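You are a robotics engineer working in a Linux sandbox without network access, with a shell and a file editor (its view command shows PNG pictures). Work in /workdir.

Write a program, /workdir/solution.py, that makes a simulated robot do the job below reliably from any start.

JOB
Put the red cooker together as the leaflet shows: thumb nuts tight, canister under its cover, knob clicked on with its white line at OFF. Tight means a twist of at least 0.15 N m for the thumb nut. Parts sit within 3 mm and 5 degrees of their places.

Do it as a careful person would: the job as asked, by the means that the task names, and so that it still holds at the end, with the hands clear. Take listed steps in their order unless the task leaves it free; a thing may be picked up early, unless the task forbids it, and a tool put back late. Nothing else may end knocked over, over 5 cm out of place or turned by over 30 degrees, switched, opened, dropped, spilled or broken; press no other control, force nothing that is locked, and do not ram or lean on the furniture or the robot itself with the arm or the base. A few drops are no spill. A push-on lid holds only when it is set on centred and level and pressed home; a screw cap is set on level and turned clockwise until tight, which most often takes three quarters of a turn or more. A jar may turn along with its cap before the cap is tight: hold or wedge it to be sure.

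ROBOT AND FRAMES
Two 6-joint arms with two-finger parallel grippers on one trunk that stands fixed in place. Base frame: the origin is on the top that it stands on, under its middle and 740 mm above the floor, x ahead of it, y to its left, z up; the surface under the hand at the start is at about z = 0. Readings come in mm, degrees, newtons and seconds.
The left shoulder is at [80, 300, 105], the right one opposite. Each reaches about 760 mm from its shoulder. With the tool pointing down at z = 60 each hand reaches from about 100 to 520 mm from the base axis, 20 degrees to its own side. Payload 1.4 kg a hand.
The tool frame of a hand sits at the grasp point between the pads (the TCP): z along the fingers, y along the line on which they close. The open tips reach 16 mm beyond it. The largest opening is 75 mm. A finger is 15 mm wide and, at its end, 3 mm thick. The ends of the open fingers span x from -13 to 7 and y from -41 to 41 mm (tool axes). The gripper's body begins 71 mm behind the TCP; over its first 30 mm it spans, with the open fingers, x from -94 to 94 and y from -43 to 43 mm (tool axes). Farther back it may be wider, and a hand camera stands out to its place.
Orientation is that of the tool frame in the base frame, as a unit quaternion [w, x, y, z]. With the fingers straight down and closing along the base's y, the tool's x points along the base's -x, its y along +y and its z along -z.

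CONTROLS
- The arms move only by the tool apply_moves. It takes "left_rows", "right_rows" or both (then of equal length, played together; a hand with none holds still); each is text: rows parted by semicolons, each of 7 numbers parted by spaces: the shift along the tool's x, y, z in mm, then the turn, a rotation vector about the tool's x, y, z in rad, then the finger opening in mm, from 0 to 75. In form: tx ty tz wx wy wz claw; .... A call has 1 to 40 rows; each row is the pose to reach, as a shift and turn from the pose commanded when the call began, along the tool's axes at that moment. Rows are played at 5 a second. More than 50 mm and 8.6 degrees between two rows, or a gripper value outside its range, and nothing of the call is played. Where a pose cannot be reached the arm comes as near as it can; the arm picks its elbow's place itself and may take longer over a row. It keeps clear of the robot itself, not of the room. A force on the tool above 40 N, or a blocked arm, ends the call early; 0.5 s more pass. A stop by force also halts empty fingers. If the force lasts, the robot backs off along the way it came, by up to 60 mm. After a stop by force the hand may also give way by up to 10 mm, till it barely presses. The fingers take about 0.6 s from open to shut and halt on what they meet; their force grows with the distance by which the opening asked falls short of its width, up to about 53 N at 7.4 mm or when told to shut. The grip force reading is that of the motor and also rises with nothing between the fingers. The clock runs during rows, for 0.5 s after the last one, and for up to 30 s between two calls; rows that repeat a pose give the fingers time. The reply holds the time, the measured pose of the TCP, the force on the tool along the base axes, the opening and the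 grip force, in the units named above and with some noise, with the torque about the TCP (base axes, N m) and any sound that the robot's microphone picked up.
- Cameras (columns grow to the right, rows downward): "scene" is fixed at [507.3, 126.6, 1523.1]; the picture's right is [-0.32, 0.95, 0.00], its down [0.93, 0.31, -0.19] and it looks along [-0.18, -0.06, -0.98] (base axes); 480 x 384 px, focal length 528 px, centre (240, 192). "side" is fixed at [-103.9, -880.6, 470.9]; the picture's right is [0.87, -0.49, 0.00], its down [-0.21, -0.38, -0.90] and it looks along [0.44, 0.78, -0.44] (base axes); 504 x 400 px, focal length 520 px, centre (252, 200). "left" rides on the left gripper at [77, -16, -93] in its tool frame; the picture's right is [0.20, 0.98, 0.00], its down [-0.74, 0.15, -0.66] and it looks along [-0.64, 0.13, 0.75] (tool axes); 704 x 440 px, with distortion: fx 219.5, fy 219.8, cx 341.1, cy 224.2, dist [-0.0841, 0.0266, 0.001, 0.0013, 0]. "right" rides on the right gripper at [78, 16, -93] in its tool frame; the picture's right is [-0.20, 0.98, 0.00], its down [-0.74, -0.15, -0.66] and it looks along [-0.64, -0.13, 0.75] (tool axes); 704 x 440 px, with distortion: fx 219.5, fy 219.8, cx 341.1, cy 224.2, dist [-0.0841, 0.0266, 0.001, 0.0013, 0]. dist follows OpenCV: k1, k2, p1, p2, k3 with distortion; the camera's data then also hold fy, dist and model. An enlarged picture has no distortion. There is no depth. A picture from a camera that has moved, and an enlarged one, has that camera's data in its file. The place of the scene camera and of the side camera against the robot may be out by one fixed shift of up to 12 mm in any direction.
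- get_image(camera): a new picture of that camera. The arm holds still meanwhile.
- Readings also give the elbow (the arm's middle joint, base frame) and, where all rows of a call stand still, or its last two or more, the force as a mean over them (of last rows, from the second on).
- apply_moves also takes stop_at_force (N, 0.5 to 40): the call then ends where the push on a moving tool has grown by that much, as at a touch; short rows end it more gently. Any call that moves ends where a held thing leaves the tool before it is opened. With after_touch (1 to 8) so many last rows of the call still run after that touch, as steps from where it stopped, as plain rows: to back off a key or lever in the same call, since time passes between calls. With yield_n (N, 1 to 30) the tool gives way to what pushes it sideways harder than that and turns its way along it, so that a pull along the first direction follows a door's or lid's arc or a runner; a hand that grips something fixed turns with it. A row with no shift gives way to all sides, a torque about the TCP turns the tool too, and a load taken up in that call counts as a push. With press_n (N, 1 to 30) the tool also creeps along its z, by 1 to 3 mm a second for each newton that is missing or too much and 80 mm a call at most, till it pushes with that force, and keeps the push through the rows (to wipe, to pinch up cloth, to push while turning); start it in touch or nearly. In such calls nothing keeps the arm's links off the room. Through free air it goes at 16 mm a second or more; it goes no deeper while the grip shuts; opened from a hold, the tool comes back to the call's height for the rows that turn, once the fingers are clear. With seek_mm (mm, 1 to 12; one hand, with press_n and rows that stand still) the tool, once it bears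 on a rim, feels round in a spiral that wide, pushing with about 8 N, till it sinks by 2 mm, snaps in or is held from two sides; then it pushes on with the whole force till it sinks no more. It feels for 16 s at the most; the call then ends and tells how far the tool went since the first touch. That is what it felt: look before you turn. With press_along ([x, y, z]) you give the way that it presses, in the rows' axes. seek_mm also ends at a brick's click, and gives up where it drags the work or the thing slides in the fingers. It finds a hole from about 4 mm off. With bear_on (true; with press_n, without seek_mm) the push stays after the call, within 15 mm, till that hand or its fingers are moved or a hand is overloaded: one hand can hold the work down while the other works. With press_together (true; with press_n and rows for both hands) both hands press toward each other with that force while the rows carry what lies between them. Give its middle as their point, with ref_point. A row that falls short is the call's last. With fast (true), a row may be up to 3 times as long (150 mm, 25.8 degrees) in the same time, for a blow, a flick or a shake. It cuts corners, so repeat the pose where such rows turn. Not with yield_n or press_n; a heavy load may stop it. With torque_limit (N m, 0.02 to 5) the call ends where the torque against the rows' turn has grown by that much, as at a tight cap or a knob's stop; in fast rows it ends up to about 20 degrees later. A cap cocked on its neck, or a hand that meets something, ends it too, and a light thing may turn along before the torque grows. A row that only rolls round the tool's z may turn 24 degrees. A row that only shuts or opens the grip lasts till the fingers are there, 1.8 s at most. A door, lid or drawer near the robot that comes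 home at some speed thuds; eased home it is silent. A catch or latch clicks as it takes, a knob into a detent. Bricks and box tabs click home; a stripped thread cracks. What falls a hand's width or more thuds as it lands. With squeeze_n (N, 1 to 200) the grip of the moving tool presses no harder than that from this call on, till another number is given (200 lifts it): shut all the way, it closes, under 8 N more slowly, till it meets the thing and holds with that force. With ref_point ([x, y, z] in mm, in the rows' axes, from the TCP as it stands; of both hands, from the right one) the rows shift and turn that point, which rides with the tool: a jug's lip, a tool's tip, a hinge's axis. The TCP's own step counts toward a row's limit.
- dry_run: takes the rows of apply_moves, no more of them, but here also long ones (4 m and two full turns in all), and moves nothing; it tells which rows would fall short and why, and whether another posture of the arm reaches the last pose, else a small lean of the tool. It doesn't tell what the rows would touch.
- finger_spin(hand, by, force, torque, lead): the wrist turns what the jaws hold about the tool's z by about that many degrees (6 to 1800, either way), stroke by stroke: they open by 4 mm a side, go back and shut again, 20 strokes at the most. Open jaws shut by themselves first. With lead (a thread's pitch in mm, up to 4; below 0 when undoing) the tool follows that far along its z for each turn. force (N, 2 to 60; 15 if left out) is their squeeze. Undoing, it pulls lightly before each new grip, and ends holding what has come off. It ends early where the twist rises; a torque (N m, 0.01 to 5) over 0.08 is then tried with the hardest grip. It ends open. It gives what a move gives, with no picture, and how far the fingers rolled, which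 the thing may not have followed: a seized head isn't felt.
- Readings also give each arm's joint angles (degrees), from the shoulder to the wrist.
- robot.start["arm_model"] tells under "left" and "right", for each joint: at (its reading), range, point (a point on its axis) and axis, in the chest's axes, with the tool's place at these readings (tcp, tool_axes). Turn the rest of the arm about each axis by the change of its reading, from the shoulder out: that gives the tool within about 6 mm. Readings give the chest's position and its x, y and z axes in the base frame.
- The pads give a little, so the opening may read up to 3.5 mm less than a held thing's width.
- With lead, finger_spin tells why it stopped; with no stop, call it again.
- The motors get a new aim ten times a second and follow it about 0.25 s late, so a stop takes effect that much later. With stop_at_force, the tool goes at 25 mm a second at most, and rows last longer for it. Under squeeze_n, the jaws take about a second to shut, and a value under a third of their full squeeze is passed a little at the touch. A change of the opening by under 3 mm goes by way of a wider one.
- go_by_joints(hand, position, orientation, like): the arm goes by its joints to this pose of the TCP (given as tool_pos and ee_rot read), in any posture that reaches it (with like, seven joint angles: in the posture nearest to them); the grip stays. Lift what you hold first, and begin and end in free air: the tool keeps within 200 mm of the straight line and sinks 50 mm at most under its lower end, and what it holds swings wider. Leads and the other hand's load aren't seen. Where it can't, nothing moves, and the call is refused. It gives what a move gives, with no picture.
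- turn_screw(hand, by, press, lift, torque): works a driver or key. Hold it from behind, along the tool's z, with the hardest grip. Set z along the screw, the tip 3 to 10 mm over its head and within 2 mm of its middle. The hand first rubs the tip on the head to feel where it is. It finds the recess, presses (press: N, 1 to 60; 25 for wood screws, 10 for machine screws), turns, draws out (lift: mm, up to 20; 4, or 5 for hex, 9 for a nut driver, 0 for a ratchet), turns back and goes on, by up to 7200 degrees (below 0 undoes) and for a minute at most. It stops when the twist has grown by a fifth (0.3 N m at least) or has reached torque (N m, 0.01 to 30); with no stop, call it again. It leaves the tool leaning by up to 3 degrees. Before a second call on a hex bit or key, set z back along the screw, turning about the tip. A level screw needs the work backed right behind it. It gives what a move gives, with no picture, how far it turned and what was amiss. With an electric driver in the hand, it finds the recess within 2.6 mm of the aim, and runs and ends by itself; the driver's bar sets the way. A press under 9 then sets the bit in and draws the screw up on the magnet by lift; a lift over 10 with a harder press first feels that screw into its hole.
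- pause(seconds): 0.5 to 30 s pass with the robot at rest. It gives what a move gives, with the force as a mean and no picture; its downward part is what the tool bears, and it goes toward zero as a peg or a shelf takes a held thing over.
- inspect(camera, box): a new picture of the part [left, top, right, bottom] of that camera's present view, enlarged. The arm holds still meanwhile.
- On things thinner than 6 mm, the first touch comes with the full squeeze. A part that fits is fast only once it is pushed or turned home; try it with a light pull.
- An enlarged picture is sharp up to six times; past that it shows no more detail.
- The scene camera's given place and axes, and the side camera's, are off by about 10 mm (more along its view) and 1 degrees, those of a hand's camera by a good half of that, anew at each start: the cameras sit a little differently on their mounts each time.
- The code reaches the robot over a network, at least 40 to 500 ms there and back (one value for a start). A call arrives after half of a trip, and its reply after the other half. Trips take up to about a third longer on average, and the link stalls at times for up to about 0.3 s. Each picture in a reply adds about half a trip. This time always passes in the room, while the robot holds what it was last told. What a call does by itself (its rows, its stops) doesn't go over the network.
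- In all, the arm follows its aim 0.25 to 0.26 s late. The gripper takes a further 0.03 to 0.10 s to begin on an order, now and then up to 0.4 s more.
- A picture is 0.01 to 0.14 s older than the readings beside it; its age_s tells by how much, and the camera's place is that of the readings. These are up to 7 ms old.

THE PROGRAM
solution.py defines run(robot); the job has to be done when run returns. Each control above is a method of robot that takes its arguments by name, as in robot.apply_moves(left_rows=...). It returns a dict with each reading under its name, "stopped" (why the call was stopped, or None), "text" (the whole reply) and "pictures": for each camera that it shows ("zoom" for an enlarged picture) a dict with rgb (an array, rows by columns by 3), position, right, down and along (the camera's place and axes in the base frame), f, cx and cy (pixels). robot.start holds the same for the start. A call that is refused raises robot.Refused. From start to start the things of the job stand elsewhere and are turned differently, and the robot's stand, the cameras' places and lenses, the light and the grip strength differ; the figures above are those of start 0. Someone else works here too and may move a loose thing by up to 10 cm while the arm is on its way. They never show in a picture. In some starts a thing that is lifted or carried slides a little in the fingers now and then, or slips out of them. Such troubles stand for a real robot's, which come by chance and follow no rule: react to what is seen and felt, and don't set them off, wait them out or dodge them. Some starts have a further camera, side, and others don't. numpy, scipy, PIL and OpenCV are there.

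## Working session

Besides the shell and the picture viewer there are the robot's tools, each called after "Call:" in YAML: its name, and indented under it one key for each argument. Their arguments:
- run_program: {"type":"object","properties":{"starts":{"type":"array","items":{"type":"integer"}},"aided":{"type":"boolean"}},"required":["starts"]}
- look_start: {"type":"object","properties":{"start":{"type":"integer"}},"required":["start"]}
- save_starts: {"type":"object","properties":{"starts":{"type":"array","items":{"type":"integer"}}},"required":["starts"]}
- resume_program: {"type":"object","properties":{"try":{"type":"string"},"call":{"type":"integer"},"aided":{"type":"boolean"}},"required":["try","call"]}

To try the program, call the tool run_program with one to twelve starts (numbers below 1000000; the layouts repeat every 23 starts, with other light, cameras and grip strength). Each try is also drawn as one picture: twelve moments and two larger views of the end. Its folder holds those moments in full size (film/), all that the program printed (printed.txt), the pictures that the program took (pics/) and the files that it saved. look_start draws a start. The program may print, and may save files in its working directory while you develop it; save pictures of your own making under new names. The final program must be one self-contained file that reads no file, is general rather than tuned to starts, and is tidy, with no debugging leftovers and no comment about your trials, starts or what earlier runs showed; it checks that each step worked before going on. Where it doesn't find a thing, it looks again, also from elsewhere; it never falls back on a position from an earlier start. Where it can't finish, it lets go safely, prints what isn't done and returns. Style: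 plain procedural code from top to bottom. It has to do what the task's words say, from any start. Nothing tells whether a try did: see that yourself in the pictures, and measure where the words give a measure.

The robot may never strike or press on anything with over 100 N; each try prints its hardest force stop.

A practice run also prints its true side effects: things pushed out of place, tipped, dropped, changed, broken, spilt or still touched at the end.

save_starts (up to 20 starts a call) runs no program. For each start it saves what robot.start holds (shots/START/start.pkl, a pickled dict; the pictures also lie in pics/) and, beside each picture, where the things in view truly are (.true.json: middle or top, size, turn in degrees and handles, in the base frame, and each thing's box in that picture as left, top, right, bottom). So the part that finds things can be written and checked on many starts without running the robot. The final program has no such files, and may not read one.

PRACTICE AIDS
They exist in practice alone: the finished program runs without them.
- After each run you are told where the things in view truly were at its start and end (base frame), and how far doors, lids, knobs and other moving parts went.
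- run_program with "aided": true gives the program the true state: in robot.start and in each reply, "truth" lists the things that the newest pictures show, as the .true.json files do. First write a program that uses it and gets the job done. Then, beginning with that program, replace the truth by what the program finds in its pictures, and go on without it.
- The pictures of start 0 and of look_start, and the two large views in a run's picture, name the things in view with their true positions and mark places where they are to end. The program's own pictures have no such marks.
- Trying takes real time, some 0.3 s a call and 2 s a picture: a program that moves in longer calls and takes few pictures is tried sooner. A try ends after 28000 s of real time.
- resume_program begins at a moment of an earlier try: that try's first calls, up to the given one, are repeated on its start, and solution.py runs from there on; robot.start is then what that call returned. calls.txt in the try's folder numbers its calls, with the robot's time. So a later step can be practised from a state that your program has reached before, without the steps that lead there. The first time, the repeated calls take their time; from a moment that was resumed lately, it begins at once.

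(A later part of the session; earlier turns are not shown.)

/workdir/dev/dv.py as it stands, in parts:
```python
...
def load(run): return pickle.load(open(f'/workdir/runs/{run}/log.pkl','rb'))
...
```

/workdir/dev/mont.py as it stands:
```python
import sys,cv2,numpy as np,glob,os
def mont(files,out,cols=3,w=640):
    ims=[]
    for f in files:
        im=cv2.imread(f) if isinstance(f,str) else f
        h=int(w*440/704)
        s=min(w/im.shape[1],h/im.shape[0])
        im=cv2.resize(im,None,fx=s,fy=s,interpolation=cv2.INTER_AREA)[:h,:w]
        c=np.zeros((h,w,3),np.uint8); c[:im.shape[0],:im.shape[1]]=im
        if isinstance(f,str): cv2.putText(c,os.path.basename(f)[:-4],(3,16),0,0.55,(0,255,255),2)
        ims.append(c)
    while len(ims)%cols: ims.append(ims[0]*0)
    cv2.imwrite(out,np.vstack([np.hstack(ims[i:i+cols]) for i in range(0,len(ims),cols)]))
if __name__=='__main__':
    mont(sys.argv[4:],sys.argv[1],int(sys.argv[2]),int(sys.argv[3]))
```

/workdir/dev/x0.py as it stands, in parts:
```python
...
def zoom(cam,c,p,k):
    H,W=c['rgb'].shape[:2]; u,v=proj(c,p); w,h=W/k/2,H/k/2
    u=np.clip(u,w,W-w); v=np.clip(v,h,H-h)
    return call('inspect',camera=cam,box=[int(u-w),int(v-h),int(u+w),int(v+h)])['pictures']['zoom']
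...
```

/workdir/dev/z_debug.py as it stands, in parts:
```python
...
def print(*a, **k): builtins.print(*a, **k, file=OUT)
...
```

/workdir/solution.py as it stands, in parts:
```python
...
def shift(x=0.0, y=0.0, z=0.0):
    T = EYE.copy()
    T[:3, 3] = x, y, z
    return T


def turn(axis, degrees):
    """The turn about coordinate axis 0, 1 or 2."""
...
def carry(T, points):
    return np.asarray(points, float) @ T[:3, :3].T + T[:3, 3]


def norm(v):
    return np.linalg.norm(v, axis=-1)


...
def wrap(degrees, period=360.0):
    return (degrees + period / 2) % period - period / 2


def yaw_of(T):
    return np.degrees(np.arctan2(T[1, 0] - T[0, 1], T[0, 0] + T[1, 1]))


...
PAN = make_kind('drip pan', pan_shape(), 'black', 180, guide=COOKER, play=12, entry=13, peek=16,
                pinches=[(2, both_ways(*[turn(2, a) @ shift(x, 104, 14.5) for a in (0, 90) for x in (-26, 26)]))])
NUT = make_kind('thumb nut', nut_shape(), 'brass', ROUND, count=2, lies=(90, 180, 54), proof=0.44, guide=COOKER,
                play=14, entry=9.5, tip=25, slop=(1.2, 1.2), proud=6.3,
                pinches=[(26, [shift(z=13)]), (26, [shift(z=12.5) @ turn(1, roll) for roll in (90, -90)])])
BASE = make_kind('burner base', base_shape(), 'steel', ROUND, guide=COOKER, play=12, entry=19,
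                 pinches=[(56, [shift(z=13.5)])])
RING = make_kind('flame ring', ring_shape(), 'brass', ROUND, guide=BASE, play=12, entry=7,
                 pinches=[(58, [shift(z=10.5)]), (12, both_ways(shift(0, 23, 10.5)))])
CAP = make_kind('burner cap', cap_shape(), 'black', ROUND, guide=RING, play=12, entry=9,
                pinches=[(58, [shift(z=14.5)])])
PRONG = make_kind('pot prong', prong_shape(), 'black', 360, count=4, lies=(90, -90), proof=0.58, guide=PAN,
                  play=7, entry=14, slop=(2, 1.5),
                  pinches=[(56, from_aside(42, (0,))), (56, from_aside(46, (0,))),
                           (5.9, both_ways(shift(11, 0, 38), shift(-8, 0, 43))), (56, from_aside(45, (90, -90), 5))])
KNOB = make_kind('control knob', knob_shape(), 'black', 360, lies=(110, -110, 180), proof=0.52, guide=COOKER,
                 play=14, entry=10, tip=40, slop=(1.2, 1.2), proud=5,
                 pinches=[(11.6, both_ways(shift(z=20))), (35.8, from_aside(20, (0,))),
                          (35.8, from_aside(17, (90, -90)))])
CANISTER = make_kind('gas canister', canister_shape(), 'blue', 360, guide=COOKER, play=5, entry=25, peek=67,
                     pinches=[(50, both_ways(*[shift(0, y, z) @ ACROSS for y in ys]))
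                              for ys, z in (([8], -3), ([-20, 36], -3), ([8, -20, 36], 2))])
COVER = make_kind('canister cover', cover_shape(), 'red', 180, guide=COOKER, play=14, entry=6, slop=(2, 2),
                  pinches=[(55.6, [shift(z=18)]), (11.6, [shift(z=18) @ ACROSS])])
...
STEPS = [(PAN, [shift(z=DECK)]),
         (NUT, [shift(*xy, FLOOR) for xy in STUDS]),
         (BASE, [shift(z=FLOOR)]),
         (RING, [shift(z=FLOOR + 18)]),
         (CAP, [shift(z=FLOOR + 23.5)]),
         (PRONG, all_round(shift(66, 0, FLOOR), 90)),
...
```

Call:
run_program:
  starts: [243,253,255,257,260,261,263,265,271,273,290,313]

```text
start 243: the program ran to its end; ended at 1719 s after 861 calls; force stops 0; side effects: none; picture: runs/043_start243/film.png
truly, at the start (base frame, mm): red cooker middle [383.0, 129.0, 42.0], turned -94.0 degrees; drip pan middle [456.0, 493.0, 19.0], turned -18.0 degrees; burner base middle [226.0, 530.0, 21.0], turned 154.0 degrees; flame ring middle [195.0, 349.0, 13.0], turned -109.0 degrees; burner cap middle [148.0, 187.0, 8.0], turned -89.0 degrees; pot prong middle [272.0, -87.0, 34.0], turned 180.0 degrees; pot prong middle [272.0, -134.0, 34.0], turned 180.0 degrees; pot prong middle [272.0, -181.0, 34.0], turned 180.0 degrees; pot prong middle [272.0, -228.0, 34.0], turned 180.0 degrees; blue gas canister middle [440.0, -99.0, 37.0], turned -90.0 degrees; canister cover middle [440.0, -202.0, 21.0], turned -90.0 degrees; thumb nut middle [431.0, -302.0, 17.0], turned 28.0 degrees; thumb nut middle [594.0, -357.0, 9.0], turned -142.0 degrees; control knob middle [188.0, -355.0, 13.0], turned 136.0 degrees; slotted draining board middle [375.0, -187.0, 13.0], turned -90.0 degrees; grey draining board middle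 [375.0, 453.0, 4.0], turned -90.0 degrees
truly, at the end (base frame, mm): red cooker middle [381.0, 128.0, 42.0], turned -95.0 degrees; drip pan middle [386.0, 174.0, 71.0], turned -95.0 degrees; burner base middle [386.0, 175.0, 76.0], turned 75.0 degrees; flame ring middle [386.0, 176.0, 88.0], turned 51.0 degrees; burner cap middle [387.0, 176.0, 97.0], turned -108.0 degrees; pot prong middle [391.0, 240.0, 89.0], turned 85.0 degrees; pot prong middle [380.0, 108.0, 89.0], turned -94.0 degrees; pot prong middle [452.0, 168.0, 89.0], turned -5.0 degrees; pot prong middle [320.0, 180.0, 89.0], turned 176.0 degrees; blue gas canister middle [404.0, 14.0, 41.0], turned -95.0 degrees; canister cover middle [403.0, 13.0, 79.0], turned -95.0 degrees; thumb nut middle [442.0, 108.0, 72.0], turned 75.0 degrees; thumb nut middle [329.0, 242.0, 72.0], turned -22.0 degrees; control knob middle [279.0, 24.0, 86.0], turned -95.0 degrees; grey draining board middle [375.0, 453.0, 4.0], turned -90.0 degrees; slotted draining board middle [375.0, -187.0, 13.0], turned -90.0 degrees
The cooker is put together.

start 253: the program ran to its end; ended at 2289 s after 972 calls; force stops 0; side effects: none; picture: runs/043_start253/film.png
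truly, at the start (base frame, mm): red cooker middle [385.0, 38.0, 42.0], turned -92.0 degrees; drip pan middle [420.0, 350.0, 19.0], turned -87.0 degrees; burner base middle [298.0, 531.0, 13.0], turned -132.0 degrees; flame ring middle [177.0, 445.0, 12.0], turned 180.0 degrees; burner cap middle [154.0, 210.0, 8.0], turned 160.0 degrees; pot prong middle [272.0, -187.0, 34.0], turned 180.0 degrees; pot prong middle [272.0, -234.0, 34.0], turned 180.0 degrees; pot prong middle [272.0, -281.0, 34.0], turned 180.0 degrees; pot prong middle [272.0, -328.0, 34.0], turned 180.0 degrees; blue gas canister middle [440.0, -199.0, 37.0], turned -90.0 degrees; canister cover middle [440.0, -302.0, 21.0], turned -90.0 degrees; thumb nut middle [231.0, -501.0, 9.0], turned 105.0 degrees; thumb nut middle [349.0, -496.0, 9.0], turned -52.0 degrees; control knob middle [209.0, -395.0, 21.0], turned 8.0 degrees; slotted draining board middle [375.0, -287.0, 13.0], turned -90.0 degrees; grey draining board middle [368.0, 349.0, 4.0], turned -89.0 degrees
truly, at the end (base frame, mm): red cooker middle [384.0, 36.0, 42.0], turned -92.0 degrees; drip pan middle [385.0, 84.0, 71.0], turned -92.0 degrees; burner base middle [385.0, 84.0, 76.0], turned -120.0 degrees; flame ring middle [384.0, 84.0, 88.0], turned -2.0 degrees; burner cap middle [385.0, 84.0, 97.0], turned -130.0 degrees; pot prong middle [387.0, 150.0, 89.0], turned 88.0 degrees; pot prong middle [319.0, 86.0, 89.0], turned 178.0 degrees; pot prong middle [383.0, 18.0, 89.0], turned -92.0 degrees; pot prong middle [451.0, 82.0, 89.0], turned -2.0 degrees; blue gas canister middle [412.0, -76.0, 41.0], turned -92.0 degrees; canister cover middle [411.0, -77.0, 79.0], turned 88.0 degrees; thumb nut middle [445.0, 20.0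, 72.0], turned -178.0 degrees; thumb nut middle [325.0, 147.0, 72.0], turned 30.0 degrees; control knob middle [287.0, -73.0, 86.0], turned -92.0 degrees; grey draining board middle [368.0, 349.0, 4.0], turned -89.0 degrees; slotted draining board middle [375.0, -288.0, 13.0], turned -90.0 degrees
Setback: the thumb nut does not lie as it seemed to.
The cooker is put together.

start 255: the program ran to its end; ended at 1610 s after 772 calls; force stops 0; side effects: none; picture: runs/043_start255/film.png
truly, at the start (base frame, mm): red cooker middle [343.0, 21.0, 42.0], turned -89.0 degrees; drip pan middle [391.0, 436.0, 19.0], turned -96.0 degrees; burner base middle [90.0, 478.0, 13.0], turned 94.0 degrees; flame ring middle [120.0, 132.0, 7.0], turned -85.0 degrees; burner cap middle [435.0, 254.0, 16.0], turned -172.0 degrees; pot prong middle [222.0, -187.0, 34.0], turned 180.0 degrees; pot prong middle [222.0, -234.0, 34.0], turned 180.0 degrees; pot prong middle [222.0, -281.0, 34.0], turned 180.0 degrees; pot prong middle [222.0, -328.0, 34.0], turned 180.0 degrees; blue gas canister middle [390.0, -199.0, 37.0], turned -90.0 degrees; canister cover middle [481.0, -313.0, 21.0], turned 77.0 degrees; thumb nut middle [323.0, -344.0, 17.0], turned 87.0 degrees; thumb nut middle [515.0, -429.0, 13.0], turned -121.0 degrees; control knob middle [331.0, -478.0, 13.0], turned -127.0 degrees; slotted draining board middle [325.0, -287.0, 13.0], turned -90.0 degrees; grey draining board middle [325.0, 353.0, 4.0], turned -90.0 degrees
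truly, at the end (base frame, mm): red cooker middle [343.0, 21.0, 42.0], turned -89.0 degrees; drip pan middle [341.0, 69.0, 71.0], turned 91.0 degrees; flame ring middle [341.0, 70.0, 88.0], turned -10.0 degrees; burner cap middle [341.0, 70.0, 97.0], turned 101.0 degrees; pot prong middle [275.0, 68.0, 89.0], turned -179.0 degrees; pot prong middle [339.0, 135.0, 89.0], turned 91.0 degrees; pot prong middle [342.0, 3.0, 89.0], turned -89.0 degrees; pot prong middle [407.0, 71.0, 89.0], turned 1.0 degrees; blue gas canister middle [376.0, -90.0, 41.0], turned -89.0 degrees; canister cover middle [377.0, -90.0, 79.0], turned -89.0 degrees; thumb nut middle [405.0, 8.0, 72.0], turned 141.0 degrees; thumb nut middle [278.0, 129.0, 72.0], turned -70.0 degrees; control knob middle [252.0, -93.0, 86.0], turned -89.0 degrees; grey draining board middle [325.0, 353.0, 4.0], turned -90.0 degrees; slotted draining board middle [325.0, -287.0, 13.0], turned -90.0 degrees
The cooker is put together.

start 257: the program ran to its end; ended at 2089 s after 895 calls; force stops 0; side effects: none; picture: runs/043_start257/film.png
truly, at the start (base frame, mm): red cooker middle [391.0, 138.0, 42.0], turned -94.0 degrees; drip pan middle [446.0, 533.0, 19.0], turned 140.0 degrees; burner base middle [218.0, 583.0, 21.0], turned 14.0 degrees; flame ring middle [157.0, 450.0, 7.0], turned 144.0 degrees; burner cap middle [185.0, 97.0, 8.0], turned -118.0 degrees; pot prong middle [272.0, -87.0, 34.0], turned 180.0 degrees; pot prong middle [272.0, -134.0, 34.0], turned 180.0 degrees; pot prong middle [272.0, -181.0, 34.0], turned 180.0 degrees; pot prong middle [272.0, -228.0, 34.0], turned 180.0 degrees; blue gas canister middle [440.0, -99.0, 37.0], turned -90.0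 degrees; canister cover middle [440.0, -202.0, 21.0], turned -90.0 degrees; thumb nut middle [436.0, -401.0, 9.0], turned -9.0 degrees; thumb nut middle [572.0, -349.0, 9.0], turned 0.0 degrees; control knob middle [227.0, -306.0, 21.0], turned -174.0 degrees; slotted draining board middle [375.0, -187.0, 13.0], turned -90.0 degrees; grey draining board middle [370.0, 455.0, 4.0], turned -90.0 degrees
truly, at the end (base frame, mm): red cooker middle [391.0, 139.0, 42.0], turned -94.0 degrees; drip pan middle [395.0, 185.0, 71.0], turned 86.0 degrees; burner base middle [394.0, 185.0, 76.0], turned -75.0 degrees; flame ring middle [393.0, 185.0, 88.0], turned 116.0 degrees; burner cap middle [393.0, 185.0, 97.0], turned -48.0 degrees; pot prong middle [399.0, 250.0, 89.0], turned 86.0 degrees; pot prong middle [329.0, 190.0, 89.0], turned 177.0 degrees; pot prong middle [390.0, 119.0, 89.0], turned -94.0 degrees; pot prong middle [461.0, 180.0, 89.0], turned -4.0 degrees; blue gas canister middle [413.0, 25.0, 41.0], turned -94.0 degrees; canister cover middle [415.0, 26.0, 79.0], turned -94.0 degrees; thumb nut middle [451.0, 120.0, 72.0], turned 102.0 degrees; thumb nut middle [336.0, 252.0, 72.0], turned 137.0 degrees; control knob middle [290.0, 34.0, 86.0], turned -94.0 degrees; grey draining board middle [371.0, 455.0, 4.0], turned -90.0 degrees; slotted draining board middle [376.0, -187.0, 13.0], turned -90.0 degrees
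Setback: the right arm was held up.
The cooker is put together.

start 260: the program ran to its end; ended at 1645 s after 821 calls; force stops 0; side effects: none; picture: runs/043_start260/film.png
truly, at the start (base frame, mm): red cooker middle [397.0, 226.0, 42.0], turned -92.0 degrees; drip pan middle [442.0, 627.0, 19.0], turned 6.0 degrees; burner base middle [124.0, 684.0, 13.0], turned 83.0 degrees; flame ring middle [73.0, 547.0, 7.0], turned -121.0 degrees; burner cap middle [178.0, 295.0, 8.0], turned 165.0 degrees; pot prong middle [250.0, 14.0, 34.0], turned 178.0 degrees; pot prong middle [248.0, -33.0, 34.0], turned 178.0 degrees; pot prong middle [247.0, -80.0, 34.0], turned 178.0 degrees; pot prong middle [246.0, -127.0, 34.0], turned 178.0 degrees; blue gas canister middle [417.0, -3.0, 37.0], turned -92.0 degrees; canister cover middle [456.0, -104.0, 21.0], turned 84.0 degrees; thumb nut middle [405.0, -197.0, 17.0], turned 42.0 degrees; thumb nut middle [431.0, -311.0, 9.0], turned -66.0 degrees; control knob middle [234.0, -229.0, 18.0], turned 65.0 degrees; cooker leaflet middle [643.0, 256.0, 133.0], turned -90.0 degrees; slotted draining board middle [350.0, -89.0, 13.0], turned -92.0 degrees
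truly, at the end (base frame, mm): red cooker middle [397.0, 226.0, 42.0], turned -92.0 degrees; drip pan middle [398.0, 272.0, 71.0], turned -92.0 degrees; burner base middle [399.0, 273.0, 76.0], turned 4.0 degrees; flame ring middle [399.0, 273.0, 88.0], turned 147.0 degrees; burner cap middle [399.0, 273.0, 97.0], turned -20.0 degrees; pot prong middle [401.0, 338.0, 89.0], turned 88.0 degrees; pot prong middle [332.0, 275.0, 89.0], turned 178.0 degrees; pot prong middle [396.0, 206.0, 89.0], turned -92.0 degrees; pot prong middle [465.0, 269.0, 89.0], turned -2.0 degrees; blue gas canister middle [423.0, 113.0, 41.0], turned -92.0 degrees; canister cover middle [425.0, 113.0, 79.0], turned 88.0 degrees; thumb nut middle [339.0, 337.0, 72.0], turned 95.0 degrees; thumb nut middle [458.0, 209.0, 72.0], turned -75.0 degrees; control knob middle [300.0, 117.0, 86.0], turned -92.0 degrees; grey draining board middle [354.0, 543.0, 4.0], turned -89.0 degrees; green t-shirt middle [564.0, -585.0, 35.0], its own corners (two of the hem, then the upper outer ends) [[483.0, -580.0, 2.0], [559.0, -562.0, 1.0], [580.0, -683.0, 1.0], [503.0, -512.0, 3.0]], the middle of its top edge [656.0, -638.0, 2.0], 17% lying open
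The cooker is put together.

start 261: the program ran to its end; ended at 1934 s after 814 calls; force stops 0; side effects: none; picture: runs/043_start261/film.png
truly, at the start (base frame, mm): red cooker middle [345.0, 33.0, 42.0], turned 18.0 degrees; drip pan middle [455.0, 415.0, 19.0], turned 35.0 degrees; burner base middle [255.0, 441.0, 21.0], turned -90.0 degrees; flame ring middle [253.0, 327.0, 15.0], turned -111.0 degrees; burner cap middle [108.0, 452.0, 8.0], turned -137.0 degrees; pot prong middle [272.0, -187.0, 34.0], turned 180.0 degrees; pot prong middle [272.0, -234.0, 34.0], turned 180.0 degrees; pot prong middle [272.0, -281.0, 34.0], turned 180.0 degrees; pot prong middle [272.0, -328.0, 34.0], turned 180.0 degrees; blue gas canister middle [440.0, -199.0, 37.0], turned -90.0 degrees; canister cover middle [440.0, -302.0, 21.0], turned -90.0 degrees; thumb nut middle [296.0, -449.0, 9.0], turned 99.0 degrees; thumb nut middle [592.0, -354.0, 9.0], turned 87.0 degrees; control knob middle [196.0, -398.0, 19.0], turned 75.0 degrees; grey draining board middle [375.0, 353.0, 4.0], turned -90.0 degrees; slotted draining board middle [375.0, -287.0, 13.0], turned -90.0 degrees
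truly, at the end (base frame, mm): red cooker middle [344.0, 33.0, 42.0], turned 18.0 degrees; drip pan middle [299.0, 19.0, 71.0], turned 18.0 degrees; burner base middle [300.0, 20.0, 76.0], turned -163.0 degrees; flame ring middle [300.0, 20.0, 88.0], turned 152.0 degrees; burner cap middle [300.0, 20.0, 97.0], turned 64.0 degrees; pot prong middle [279.0, 83.0, 89.0], turned 108.0 degrees; pot prong middle [236.0, -1.0, 89.0], turned -162.0 degrees; pot prong middle [319.0, -43.0, 89.0], turned -71.0 degrees; pot prong middle [362.0, 40.0, 89.0], turned 18.0 degrees; blue gas canister middle [442.0, 96.0, 41.0], turned 18.0 degrees; canister cover middle [441.0, 98.0, 79.0], turned -162.0 degrees; thumb nut middle [260.0, -59.0, 72.0], turned 180.0 degrees; thumb nut middle [340.0, 97.0, 72.0], turned 140.0 degrees; control knob middle [480.0, -21.0, 86.0], turned 18.0 degrees; grey draining board middle [375.0, 353.0, 4.0], turned -90.0 degrees; slotted draining board middle [375.0, -286.0, 13.0], turned -90.0 degrees
Setback: the right arm was held up.
Setback: the burner base does not lie as it seemed to.
The cooker is put together.

start 263: the program ran to its end; ended at 2016 s after 917 calls; force stops 0; side effects: none; picture: runs/043_start263/film.png
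truly, at the start (base frame, mm): red cooker middle [372.0, 75.0, 42.0], turned -89.0 degrees; drip pan middle [489.0, 441.0, 19.0], turned -106.0 degrees; burner base middle [193.0, 479.0, 18.0], turned -22.0 degrees; flame ring middle [189.0, 69.0, 7.0], turned -108.0 degrees; burner cap middle [229.0, 368.0, 16.0], turned 48.0 degrees; pot prong middle [272.0, -137.0, 34.0], turned 180.0 degrees; pot prong middle [272.0, -184.0, 34.0], turned 180.0 degrees; pot prong middle [272.0, -231.0, 34.0], turned 180.0 degrees; pot prong middle [272.0, -278.0, 34.0], turned 180.0 degrees; blue gas canister middle [440.0, -149.0, 37.0], turned -90.0 degrees; canister cover middle [440.0, -252.0, 21.0], turned -90.0 degrees; thumb nut middle [419.0, -376.0, 10.0], turned 30.0 degrees; thumb nut middle [656.0, -320.0, 9.0], turned -98.0 degrees; control knob middle [294.0, -319.0, 21.0], turned 57.0 degrees; slotted draining board middle [375.0, -237.0, 13.0], turned -90.0 degrees; grey draining board middle [374.0, 397.0, 4.0], turned -90.0 degrees
truly, at the end (base frame, mm): red cooker middle [372.0, 74.0, 42.0], turned -89.0 degrees; drip pan middle [371.0, 120.0, 71.0], turned -89.0 degrees; burner base middle [371.0, 122.0, 76.0], turned 144.0 degrees; flame ring middle [370.0, 123.0, 88.0], turned 87.0 degrees; burner cap middle [371.0, 123.0, 97.0], turned -29.0 degrees; pot prong middle [370.0, 187.0, 89.0], turned 91.0 degrees; pot prong middle [305.0, 120.0, 89.0], turned -180.0 degrees; pot prong middle [437.0, 121.0, 89.0], turned 1.0 degrees; pot prong middle [372.0, 54.0, 89.0], turned -90.0 degrees; blue gas canister middle [404.0, -37.0, 41.0], turned -89.0 degrees; canister cover middle [403.0, -37.0, 79.0], turned 91.0 degrees; thumb nut middle [434.0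, 60.0, 72.0], turned 81.0 degrees; thumb nut middle [309.0, 183.0, 72.0], turned -41.0 degrees; control knob middle [280.0, -39.0, 86.0], turned -89.0 degrees; grey draining board middle [374.0, 397.0, 4.0], turned -90.0 degrees; slotted draining board middle [375.0, -235.0, 13.0], turned -90.0 degrees
Setback: the thumb nut does not lie as it seemed to.
The cooker is put together.

start 265: the program ran to its end; ended at 1741 s after 806 calls; force stops 0; side effects: none; picture: runs/043_start265/film.png
truly, at the start (base frame, mm): red cooker middle [388.0, 26.0, 42.0], turned -90.0 degrees; drip pan middle [442.0, 438.0, 19.0], turned -90.0 degrees; burner base middle [160.0, 204.0, 13.0], turned -173.0 degrees; flame ring middle [198.0, 449.0, 15.0], turned -39.0 degrees; burner cap middle [194.0, 65.0, 8.0], turned -27.0 degrees; pot prong middle [272.0, -187.0, 34.0], turned 180.0 degrees; pot prong middle [272.0, -234.0, 34.0], turned 180.0 degrees; pot prong middle [272.0, -281.0, 34.0], turned 180.0 degrees; pot prong middle [272.0, -328.0, 34.0], turned 180.0 degrees; blue gas canister middle [440.0, -199.0, 37.0], turned -90.0 degrees; canister cover middle [440.0, -302.0, 21.0], turned -90.0 degrees; thumb nut middle [405.0, -461.0, 9.0], turned -90.0 degrees; thumb nut middle [491.0, -434.0, 13.0], turned -2.0 degrees; control knob middle [349.0, -389.0, 21.0], turned 65.0 degrees; slotted draining board middle [375.0, -287.0, 13.0], turned -90.0 degrees; grey draining board middle [340.0, 362.0, 4.0], turned -92.0 degrees
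truly, at the end (base frame, mm): red cooker middle [388.0, 27.0, 42.0], turned -90.0 degrees; drip pan middle [389.0, 74.0, 71.0], turned -90.0 degrees; burner base middle [388.0, 74.0, 76.0], turned 160.0 degrees; flame ring middle [388.0, 74.0, 88.0], turned -131.0 degrees; burner cap middle [389.0, 74.0, 97.0], turned 31.0 degrees; pot prong middle [389.0, 141.0, 89.0], turned 89.0 degrees; pot prong middle [323.0, 75.0, 89.0], turned 180.0 degrees; pot prong middle [455.0, 74.0, 89.0], turned 0.0 degrees; pot prong middle [388.0, 8.0, 89.0], turned -90.0 degrees; blue gas canister middle [419.0, -85.0, 41.0], turned -90.0 degrees; canister cover middle [418.0, -86.0, 79.0], turned 90.0 degrees; thumb nut middle [450.0, 12.0, 72.0], turned -26.0 degrees; thumb nut middle [326.0, 136.0, 72.0], turned 115.0 degrees; control knob middle [294.0, -85.0, 86.0], turned -90.0 degrees; grey draining board middle [340.0, 362.0, 4.0], turned -92.0 degrees; slotted draining board middle [375.0, -287.0, 13.0], turned -90.0 degrees
The cooker is put together.

start 271: the program ran to its end; ended at 1696 s after 802 calls; force stops 0; side effects: none; picture: runs/043_start271/film.png
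truly, at the start (base frame, mm): red cooker middle [369.0, 236.0, 42.0], turned -91.0 degrees; drip pan middle [420.0, 614.0, 19.0], turned 85.0 degrees; burner base middle [153.0, 601.0, 17.0], turned -44.0 degrees; flame ring middle [151.0, 205.0, 7.0], turned 90.0 degrees; burner cap middle [200.0, 737.0, 8.0], turned 146.0 degrees; pot prong middle [241.0, 18.0, 34.0], turned 176.0 degrees; pot prong middle [237.0, -29.0, 34.0], turned 176.0 degrees; pot prong middle [234.0, -76.0, 34.0], turned 176.0 degrees; pot prong middle [230.0, -123.0, 34.0], turned 176.0 degrees; blue gas canister middle [408.0, -7.0, 37.0], turned -94.0 degrees; canister cover middle [400.0, -110.0, 21.0], turned -94.0 degrees; thumb nut middle [378.0, -198.0, 17.0], turned 73.0 degrees; thumb nut middle [554.0, -204.0, 9.0], turned -177.0 degrees; control knob middle [277.0, -210.0, 21.0], turned 169.0 degrees; cooker leaflet middle [629.0, 220.0, 133.0], turned -90.0 degrees; slotted draining board middle [336.0, -90.0, 13.0], turned -94.0 degrees
truly, at the end (base frame, mm): red cooker middle [369.0, 236.0, 42.0], turned -90.0 degrees; drip pan middle [370.0, 282.0, 71.0], turned -91.0 degrees; burner base middle [369.0, 284.0, 76.0], turned 135.0 degrees; flame ring middle [369.0, 284.0, 88.0], turned 101.0 degrees; burner cap middle [369.0, 284.0, 97.0], turned 127.0 degrees; pot prong middle [370.0, 349.0, 89.0], turned 89.0 degrees; pot prong middle [303.0, 283.0, 89.0], turned 179.0 degrees; pot prong middle [436.0, 282.0, 89.0], turned 0.0 degrees; pot prong middle [369.0, 217.0, 89.0], turned -90.0 degrees; blue gas canister middle [398.0, 124.0, 41.0], turned -90.0 degrees; canister cover middle [400.0, 125.0, 79.0], turned -90.0 degrees; thumb nut middle [430.0, 221.0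, 72.0], turned 123.0 degrees; thumb nut middle [307.0, 346.0, 72.0], turned 136.0 degrees; control knob middle [275.0, 125.0, 86.0], turned -91.0 degrees; grey draining board middle [339.0, 551.0, 4.0], turned -90.0 degrees; green t-shirt middle [564.0, -585.0, 35.0], its own corners (two of the hem, then the upper outer ends) [[483.0, -580.0, 2.0], [559.0, -562.0, 1.0], [580.0, -683.0, 1.0], [503.0, -512.0, 3.0]], the middle of its top edge [656.0, -638.0, 2.0], 17% lying open
Setback: the left arm was held up.
Setback: the left arm was held up.
Setback: the thumb nut is not in the fingers.
The cooker is put together.

start 273: the program ran to its end; ended at 1799 s after 845 calls; force stops 0; side effects: none; picture: runs/043_start273/film.png
truly, at the start (base frame, mm): red cooker middle [375.0, 133.0, 42.0], turned -90.0 degrees; drip pan middle [427.0, 453.0, 19.0], turned -88.0 degrees; burner base middle [417.0, 650.0, 13.0], turned 179.0 degrees; flame ring middle [115.0, 468.0, 7.0], turned -21.0 degrees; burner cap middle [192.0, 292.0, 8.0], turned -52.0 degrees; pot prong middle [255.0, -84.0, 34.0], turned -177.0 degrees; pot prong middle [257.0, -131.0, 34.0], turned -177.0 degrees; pot prong middle [259.0, -178.0, 34.0], turned -177.0 degrees; pot prong middle [261.0, -225.0, 34.0], turned -177.0 degrees; blue gas canister middle [424.0, -88.0, 37.0], turned -87.0 degrees; canister cover middle [428.0, -191.0, 21.0], turned -87.0 degrees; thumb nut middle [402.0, -390.0, 9.0], turned 138.0 degrees; thumb nut middle [597.0, -325.0, 9.0], turned 8.0 degrees; control knob middle [249.0, -392.0, 13.0], turned -74.0 degrees; slotted draining board middle [363.0, -179.0, 13.0], turned -87.0 degrees; grey draining board middle [375.0, 453.0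, 4.0], turned -90.0 degrees
truly, at the end (base frame, mm): red cooker middle [371.0, 129.0, 42.0], turned -92.0 degrees; drip pan middle [373.0, 176.0, 71.0], turned -92.0 degrees; burner base middle [372.0, 177.0, 76.0], turned 116.0 degrees; flame ring middle [373.0, 177.0, 88.0], turned -132.0 degrees; burner cap middle [372.0, 177.0, 97.0], turned 140.0 degrees; pot prong middle [440.0, 173.0, 89.0], turned -1.0 degrees; pot prong middle [375.0, 242.0, 89.0], turned 88.0 degrees; pot prong middle [307.0, 177.0, 89.0], turned 178.0 degrees; pot prong middle [372.0, 109.0, 89.0], turned -92.0 degrees; blue gas canister middle [398.0, 16.0, 41.0], turned -92.0 degrees; canister cover middle [398.0, 16.0, 79.0], turned -92.0 degrees; thumb nut middle [313.0, 240.0, 72.0], turned -80.0 degrees; thumb nut middle [432.0, 112.0, 72.0], turned 56.0 degrees; control knob middle [274.0, 21.0, 86.0], turned -92.0 degrees; grey draining board middle [375.0, 453.0, 4.0], turned -90.0 degrees; slotted draining board middle [363.0, -179.0, 13.0], turned -87.0 degrees
The cooker is put together.

start 290: the program ran to its end; ended at 1910 s after 865 calls; force stops 0; side effects: none; picture: runs/043_start290/film.png
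truly, at the start (base frame, mm): red cooker middle [360.0, 27.0, 42.0], turned -91.0 degrees; drip pan middle [413.0, 469.0, 19.0], turned 93.0 degrees; burner base middle [209.0, 449.0, 21.0], turned 110.0 degrees; flame ring middle [33.0, 166.0, 7.0], turned -14.0 degrees; burner cap middle [249.0, 300.0, 16.0], turned 81.0 degrees; pot prong middle [262.0, -188.0, 34.0], turned 178.0 degrees; pot prong middle [260.0, -235.0, 34.0], turned 178.0 degrees; pot prong middle [258.0, -282.0, 34.0], turned 178.0 degrees; pot prong middle [257.0, -328.0, 34.0], turned 178.0 degrees; blue gas canister middle [429.0, -206.0, 37.0], turned -92.0 degrees; canister cover middle [425.0, -309.0, 21.0], turned -92.0 degrees; thumb nut middle [409.0, -491.0, 9.0], turned 41.0 degrees; thumb nut middle [460.0, -495.0, 9.0], turned -170.0 degrees; control knob middle [273.0, -508.0, 13.0], turned -52.0 degrees; slotted draining board middle [361.0, -291.0, 13.0], turned -92.0 degrees; grey draining board middle [375.0, 353.0, 4.0], turned -90.0 degrees
truly, at the end (base frame, mm): red cooker middle [358.0, 27.0, 42.0], turned -90.0 degrees; drip pan middle [358.0, 74.0, 71.0], turned -90.0 degrees; burner base middle [359.0, 74.0, 76.0], turned 39.0 degrees; flame ring middle [359.0, 75.0, 88.0], turned 27.0 degrees; burner cap middle [358.0, 75.0, 97.0], turned 21.0 degrees; pot prong middle [358.0, 140.0, 89.0], turned 90.0 degrees; pot prong middle [292.0, 74.0, 89.0], turned 180.0 degrees; pot prong middle [358.0, 7.0, 89.0], turned -89.0 degrees; pot prong middle [424.0, 74.0, 89.0], turned 0.0 degrees; blue gas canister middle [389.0, -85.0, 41.0], turned -90.0 degrees; canister cover middle [390.0, -86.0, 79.0], turned 90.0 degrees; thumb nut middle [421.0, 12.0, 72.0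], turned 97.0 degrees; thumb nut middle [296.0, 136.0, 72.0], turned -76.0 degrees; control knob middle [266.0, -85.0, 86.0], turned -91.0 degrees; grey draining board middle [375.0, 353.0, 4.0], turned -90.0 degrees; slotted draining board middle [361.0, -291.0, 13.0], turned -92.0 degrees
Setback: the thumb nut does not lie as it seemed to.
The cooker is put together.

start 313: the program ran to its end; ended at 1705 s after 822 calls; force stops 0; side effects: none; picture: runs/043_start313/film.png
truly, at the start (base frame, mm): red cooker middle [360.0, 27.0, 42.0], turned -91.0 degrees; drip pan middle [413.0, 469.0, 19.0], turned 93.0 degrees; burner base middle [209.0, 449.0, 21.0], turned 110.0 degrees; flame ring middle [33.0, 166.0, 7.0], turned -14.0 degrees; burner cap middle [249.0, 300.0, 16.0], turned 81.0 degrees; pot prong middle [262.0, -188.0, 34.0], turned 178.0 degrees; pot prong middle [260.0, -235.0, 34.0], turned 178.0 degrees; pot prong middle [258.0, -282.0, 34.0], turned 178.0 degrees; pot prong middle [257.0, -328.0, 34.0], turned 178.0 degrees; blue gas canister middle [429.0, -206.0, 37.0], turned -92.0 degrees; canister cover middle [425.0, -309.0, 21.0], turned -92.0 degrees; thumb nut middle [409.0, -491.0, 9.0], turned 41.0 degrees; thumb nut middle [460.0, -495.0, 9.0], turned -170.0 degrees; control knob middle [273.0, -508.0, 13.0], turned -52.0 degrees; slotted draining board middle [361.0, -291.0, 13.0], turned -92.0 degrees; grey draining board middle [375.0, 353.0, 4.0], turned -90.0 degrees
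truly, at the end (base frame, mm): red cooker middle [360.0, 27.0, 42.0], turned -91.0 degrees; drip pan middle [360.0, 75.0, 71.0], turned -91.0 degrees; burner base middle [360.0, 74.0, 76.0], turned 37.0 degrees; flame ring middle [360.0, 75.0, 88.0], turned 39.0 degrees; burner cap middle [360.0, 76.0, 97.0], turned 19.0 degrees; pot prong middle [360.0, 141.0, 89.0], turned 89.0 degrees; pot prong middle [294.0, 75.0, 89.0], turned 179.0 degrees; pot prong middle [359.0, 9.0, 89.0], turned -90.0 degrees; pot prong middle [426.0, 74.0, 89.0], turned -1.0 degrees; blue gas canister middle [388.0, -85.0, 41.0], turned -91.0 degrees; canister cover middle [388.0, -86.0, 79.0], turned 89.0 degrees; thumb nut middle [421.0, 11.0, 72.0], turned 124.0 degrees; thumb nut middle [299.0, 137.0, 72.0], turned -89.0 degrees; control knob middle [265.0, -84.0, 86.0], turned -90.0 degrees; grey draining board middle [375.0, 353.0, 4.0], turned -90.0 degrees; slotted draining board middle [361.0, -292.0, 13.0], turned -92.0 degrees
The cooker is put together.
```

```bash
cd /workdir/dev; cat > p71.py <<'E'
from dv import *
# cooker; pan; base; ring; cap; 4 prongs; canister; cover; 2 nuts; knob  (x,y,yaw as reported)
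D={243:"381 128 -95;386 174 -95;386 175;386 176;387 176;391 240 85;380 108 -94;452 168 -5;320 180 176;404 14 -95;403 13 -95;442 108;329 242;279 24 -95",
253:"384 36 -92;385 84 -92;385 84;384 84;385 84;387 150 88;319 86 178;383 18 -92;451 82 -2;412 -76 -92;411 -77 88;445 20;325 147;287 -73 -92",
255:"343 21 -89;341 69 91;341 70;341 70;341 70;275 68 -179;339 135 91;342 3 -89;407 71 1;376 -90 -89;377 -90 -89;405 8;278 129;252 -93 -89",
257:"391 139 -94;395 185 86;394 185;393 185;393 185;399 250 86;329 190 177;390 119 -94;461 180 -4;413 25 -94;415 26 -94;451 120;336 252;290 34 -94",
260:"397 226 -92;398 272 -92;399 273;399 273;399 273;401 338 88;332 275 178;396 206 -92;465 269 -2;423 113 -92;425 113 88;339 337;458 209;300 117 -92",
261:"344 33 18;299 19 18;300 20;300 20;300 20;279 83 108;236 -1 -162;319 -43 -71;362 40 18;442 96 18;441 98 -162;260 -59;340 97;480 -21 18",
263:"372 74 -89;371 120 -89;371 122;370 123;371 123;370 187 91;305 120 -180;437 121 1;372 54 -90;404 -37 -89;403 -37 91;434 60;309 183;280 -39 -89",
265:"388 27 -90;389 74 -90;388 74;388 74;389 74;389 141 89;323 75 180;455 74 0;388 8 -90;419 -85 -90;418 -86 90;450 12;326 136;294 -85 -90",
271:"369 236 -90;370 282 -91;369 284;369 284;369 284;370 349 89;303 283 179;436 282 0;369 217 -90;398 124 -90;400 125 -90;430 221;307 346;275 125 -91",
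273:"371 129 -92;373 176 -92;372 177;373 177;372 177;440 173 -1;375 242 88;307 177 178;372 109 -92;398 16 -92;398 16 -92;313 240;432 112;274 21 -92",
290:"358 27 -90;358 74 -90;359 74;359 75;358 75;358 140 90;292 74 180;358 7 -89;424 74 0;389 -85 -90;390 -86 90;421 12;296 136;266 -85 -91",
313:"360 27 -91;360 75 -91;360 74;360 75;360 76;360 141 89;294 75 179;359 9 -90;426 74 -1;388 -85 -91;388 -86 89;421 11;299 137;265 -84 -90"}
K=[PAN,BASE,RING,CAP]+[PRONG]*4+[CANISTER,COVER,NUT,NUT,KNOB]
for s,t in D.items():
    v=[list(map(float,p.split())) for p in t.split(';')]; C=shift(*v[0][:2])@turn(2,v[0][2])@shift(-47); out=[]
    for k,p in zip(K,v[1:]):
        seats=[C@x for kk,ss in STEPS if kk is k for x in ss]; T=min(seats,key=lambda T:norm(carry(T,k.middle)[:2]-p[:2]))
        out.append((norm(carry(T,k.middle)[:2]-p[:2]),abs(wrap(p[2]-yaw_of(T),k.period)) if len(p)>2 else 0,k.name))
    print(s,'worst %.1f mm (%s)'%(max(out)[0],max(out)[2]),'worst turn %.0f deg'%max(o[1] for o in out))
E
python3 p71.py; cd ..; for s in 257 261 271; do echo $s $(grep go_by runs/043_start$s/calls.txt | cut -d' ' -f1); done; cmp solution.py runs/043_start313/solution.py && echo same; grep -n "open(\|print(\|import \|truth\|#" solution.py
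```

```text
243 worst 2.4 mm (gas canister) worst turn 1 deg
253 worst 1.9 mm (flame ring) worst turn 0 deg
255 worst 2.3 mm (burner base) worst turn 0 deg
257 worst 1.7 mm (pot prong) worst turn 1 deg
260 worst 1.7 mm (pot prong) worst turn 0 deg
261 worst 1.8 mm (pot prong) worst turn 1 deg
263 worst 2.3 mm (flame ring) worst turn 1 deg
265 worst 1.4 mm (pot prong) worst turn 1 deg
271 worst 1.5 mm (gas canister) worst turn 1 deg
273 worst 1.9 mm (pot prong) worst turn 1 deg
290 worst 1.8 mm (canister cover) worst turn 1 deg
313 worst 2.2 mm (pot prong) worst turn 1 deg
257 2 4 283
261 2 4 226
271 2 4 99 123 293
same
7:import heapq
8:from types import SimpleNamespace as Record
10:import cv2
11:import numpy as np
12:from scipy.optimize import least_squares
13:from scipy.spatial import ConvexHull
14:from scipy.spatial.transform import Rotation
19:# ---------------------------------------------------------------- poses
92:# ---------------------------------------------------------------- edge models
93:# A model holds points on its sharp edges with their directions and spacings, its cones (whose
94:# outline depends on the eye) and convex hulls that hide what lies behind them. An edge is "lit"
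95:# (1 or -1) if its left or right side is known to be the brighter one.
213:# ---------------------------------------------------------------- pictures and model fitting
335:# ---------------------------------------------------------------- the parts
488:# The steps of the leaflet: each part with its seats in the cooker's frame.
500:# ---------------------------------------------------------------- the arms' kinematics and bulk
504:READY = np.array([0.0, 25, 73, 82, 90, 0])  # about here the tool's position reads truest
561:# The robot keeps its hands, taken as wide open, out of these balls round the arms' feet.
609:# ---------------------------------------------------------------- what is known of the room
734:# ---------------------------------------------------------------- moving
736:ASIDE, AHEAD = (-45, -25), (0,)  # bearings at which to park
963:# ---------------------------------------------------------------- looking
1073:# ---------------------------------------------------------------- calibration
1180:# ---------------------------------------------------------------- finding the parts
1433:# ---------------------------------------------------------------- choosing hands and grips
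1629:# ---------------------------------------------------------------- close looks
1789:# ---------------------------------------------------------------- picking up and putting down
1875:# ---------------------------------------------------------------- fitting a part
2124:            print(f'Setback: {setback}.')
2173:            print(f'Setback: {setback}.')
2186:    print('Not fitted: ' + ', '.join(kind.name for kind, _ in todo) + '.' if todo else 'The cooker is put together.')
```

View /workdir/runs/043_start271/film.png

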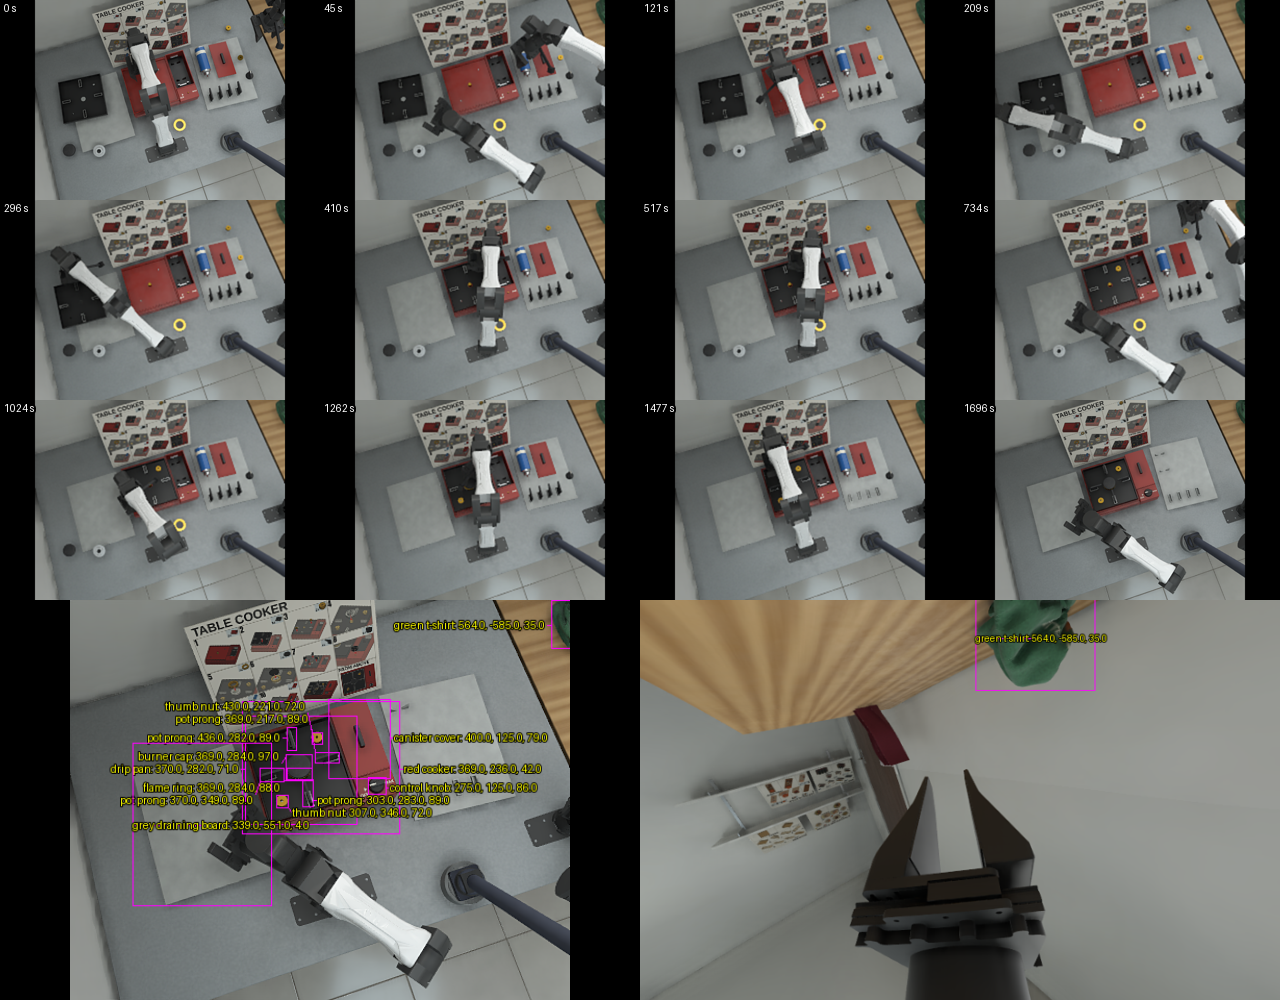

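```bash
cd /workdir/dev; cat > p72.py <<'E'
import glob,json,cv2,numpy as np
def pics(s):
    d=f'/workdir/runs/043_start{s}'
    C=[int(l.split()[0]) for l in open(d+'/calls.txt') if l.strip().endswith('inspect')]
    return dict(zip(C,sorted(glob.glob(d+'/pics/*zoom.png'),key=lambda s:int(s.split('/')[-1].split('_')[0]))))
def tile(f,t): return cv2.putText(cv2.resize(cv2.imread(f),(400,250)),t,(5,22),0,.7,(0,255,255),2)
rows=[]
for s,c in (257,283),(261,226),(271,99),(271,123),(271,293):
    M=pics(s); H=[k for k in M if json.load(open(M[k][:-3]+'json'))['position'][2]<700]
    ks=[k for k in H if k<c][-2:]+[k for k in H if k>c][:2]
    rows.append(np.hstack([tile(M[k],f'{s} {k}') for k in ks]))
    print(s,' '.join(l.split()[0]+l.split()[3][0] for l in open(f'/workdir/runs/043_start{s}/calls.txt') if ks[1]<=int(l.split()[0])<=c+2))
cv2.imwrite('../tmp/a.png',np.vstack(rows))
T=[]
for s in 243,253,255,257,260,261,263,265,271,273,290,313:
    M=pics(s); k=list(M)[-2]; T.append(cv2.putText(cv2.resize(cv2.imread(M[k]),(640,400)),f'{s}',(5,22),0,.7,(0,255,255),2))
cv2.imwrite('../tmp/b.png',np.vstack([np.hstack(T[i:i+3]) for i in range(0,12,3)]))
E
python3 p72.py
```

```text
257 274i 275a 276p 277a 278a 279a 280a 281a 282a 283g 284i 285i
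261 208i 209a 210a 211a 212a 213a 214a 215a 216a 217a 218a 219p 220a 221a 222a 223a 224a 225a 226g 227i 228i
271 91i 92a 93p 94a 95a 96a 97a 98a 99g 100a 101i
271 115i 116a 117p 118a 119a 120a 121a 122a 123g 124a 125i
271 277i 278a 279a 280a 281a 282a 283a 284a 285a 286a 287p 288a 289a 290a 291a 292a 293g 294a 295i
```

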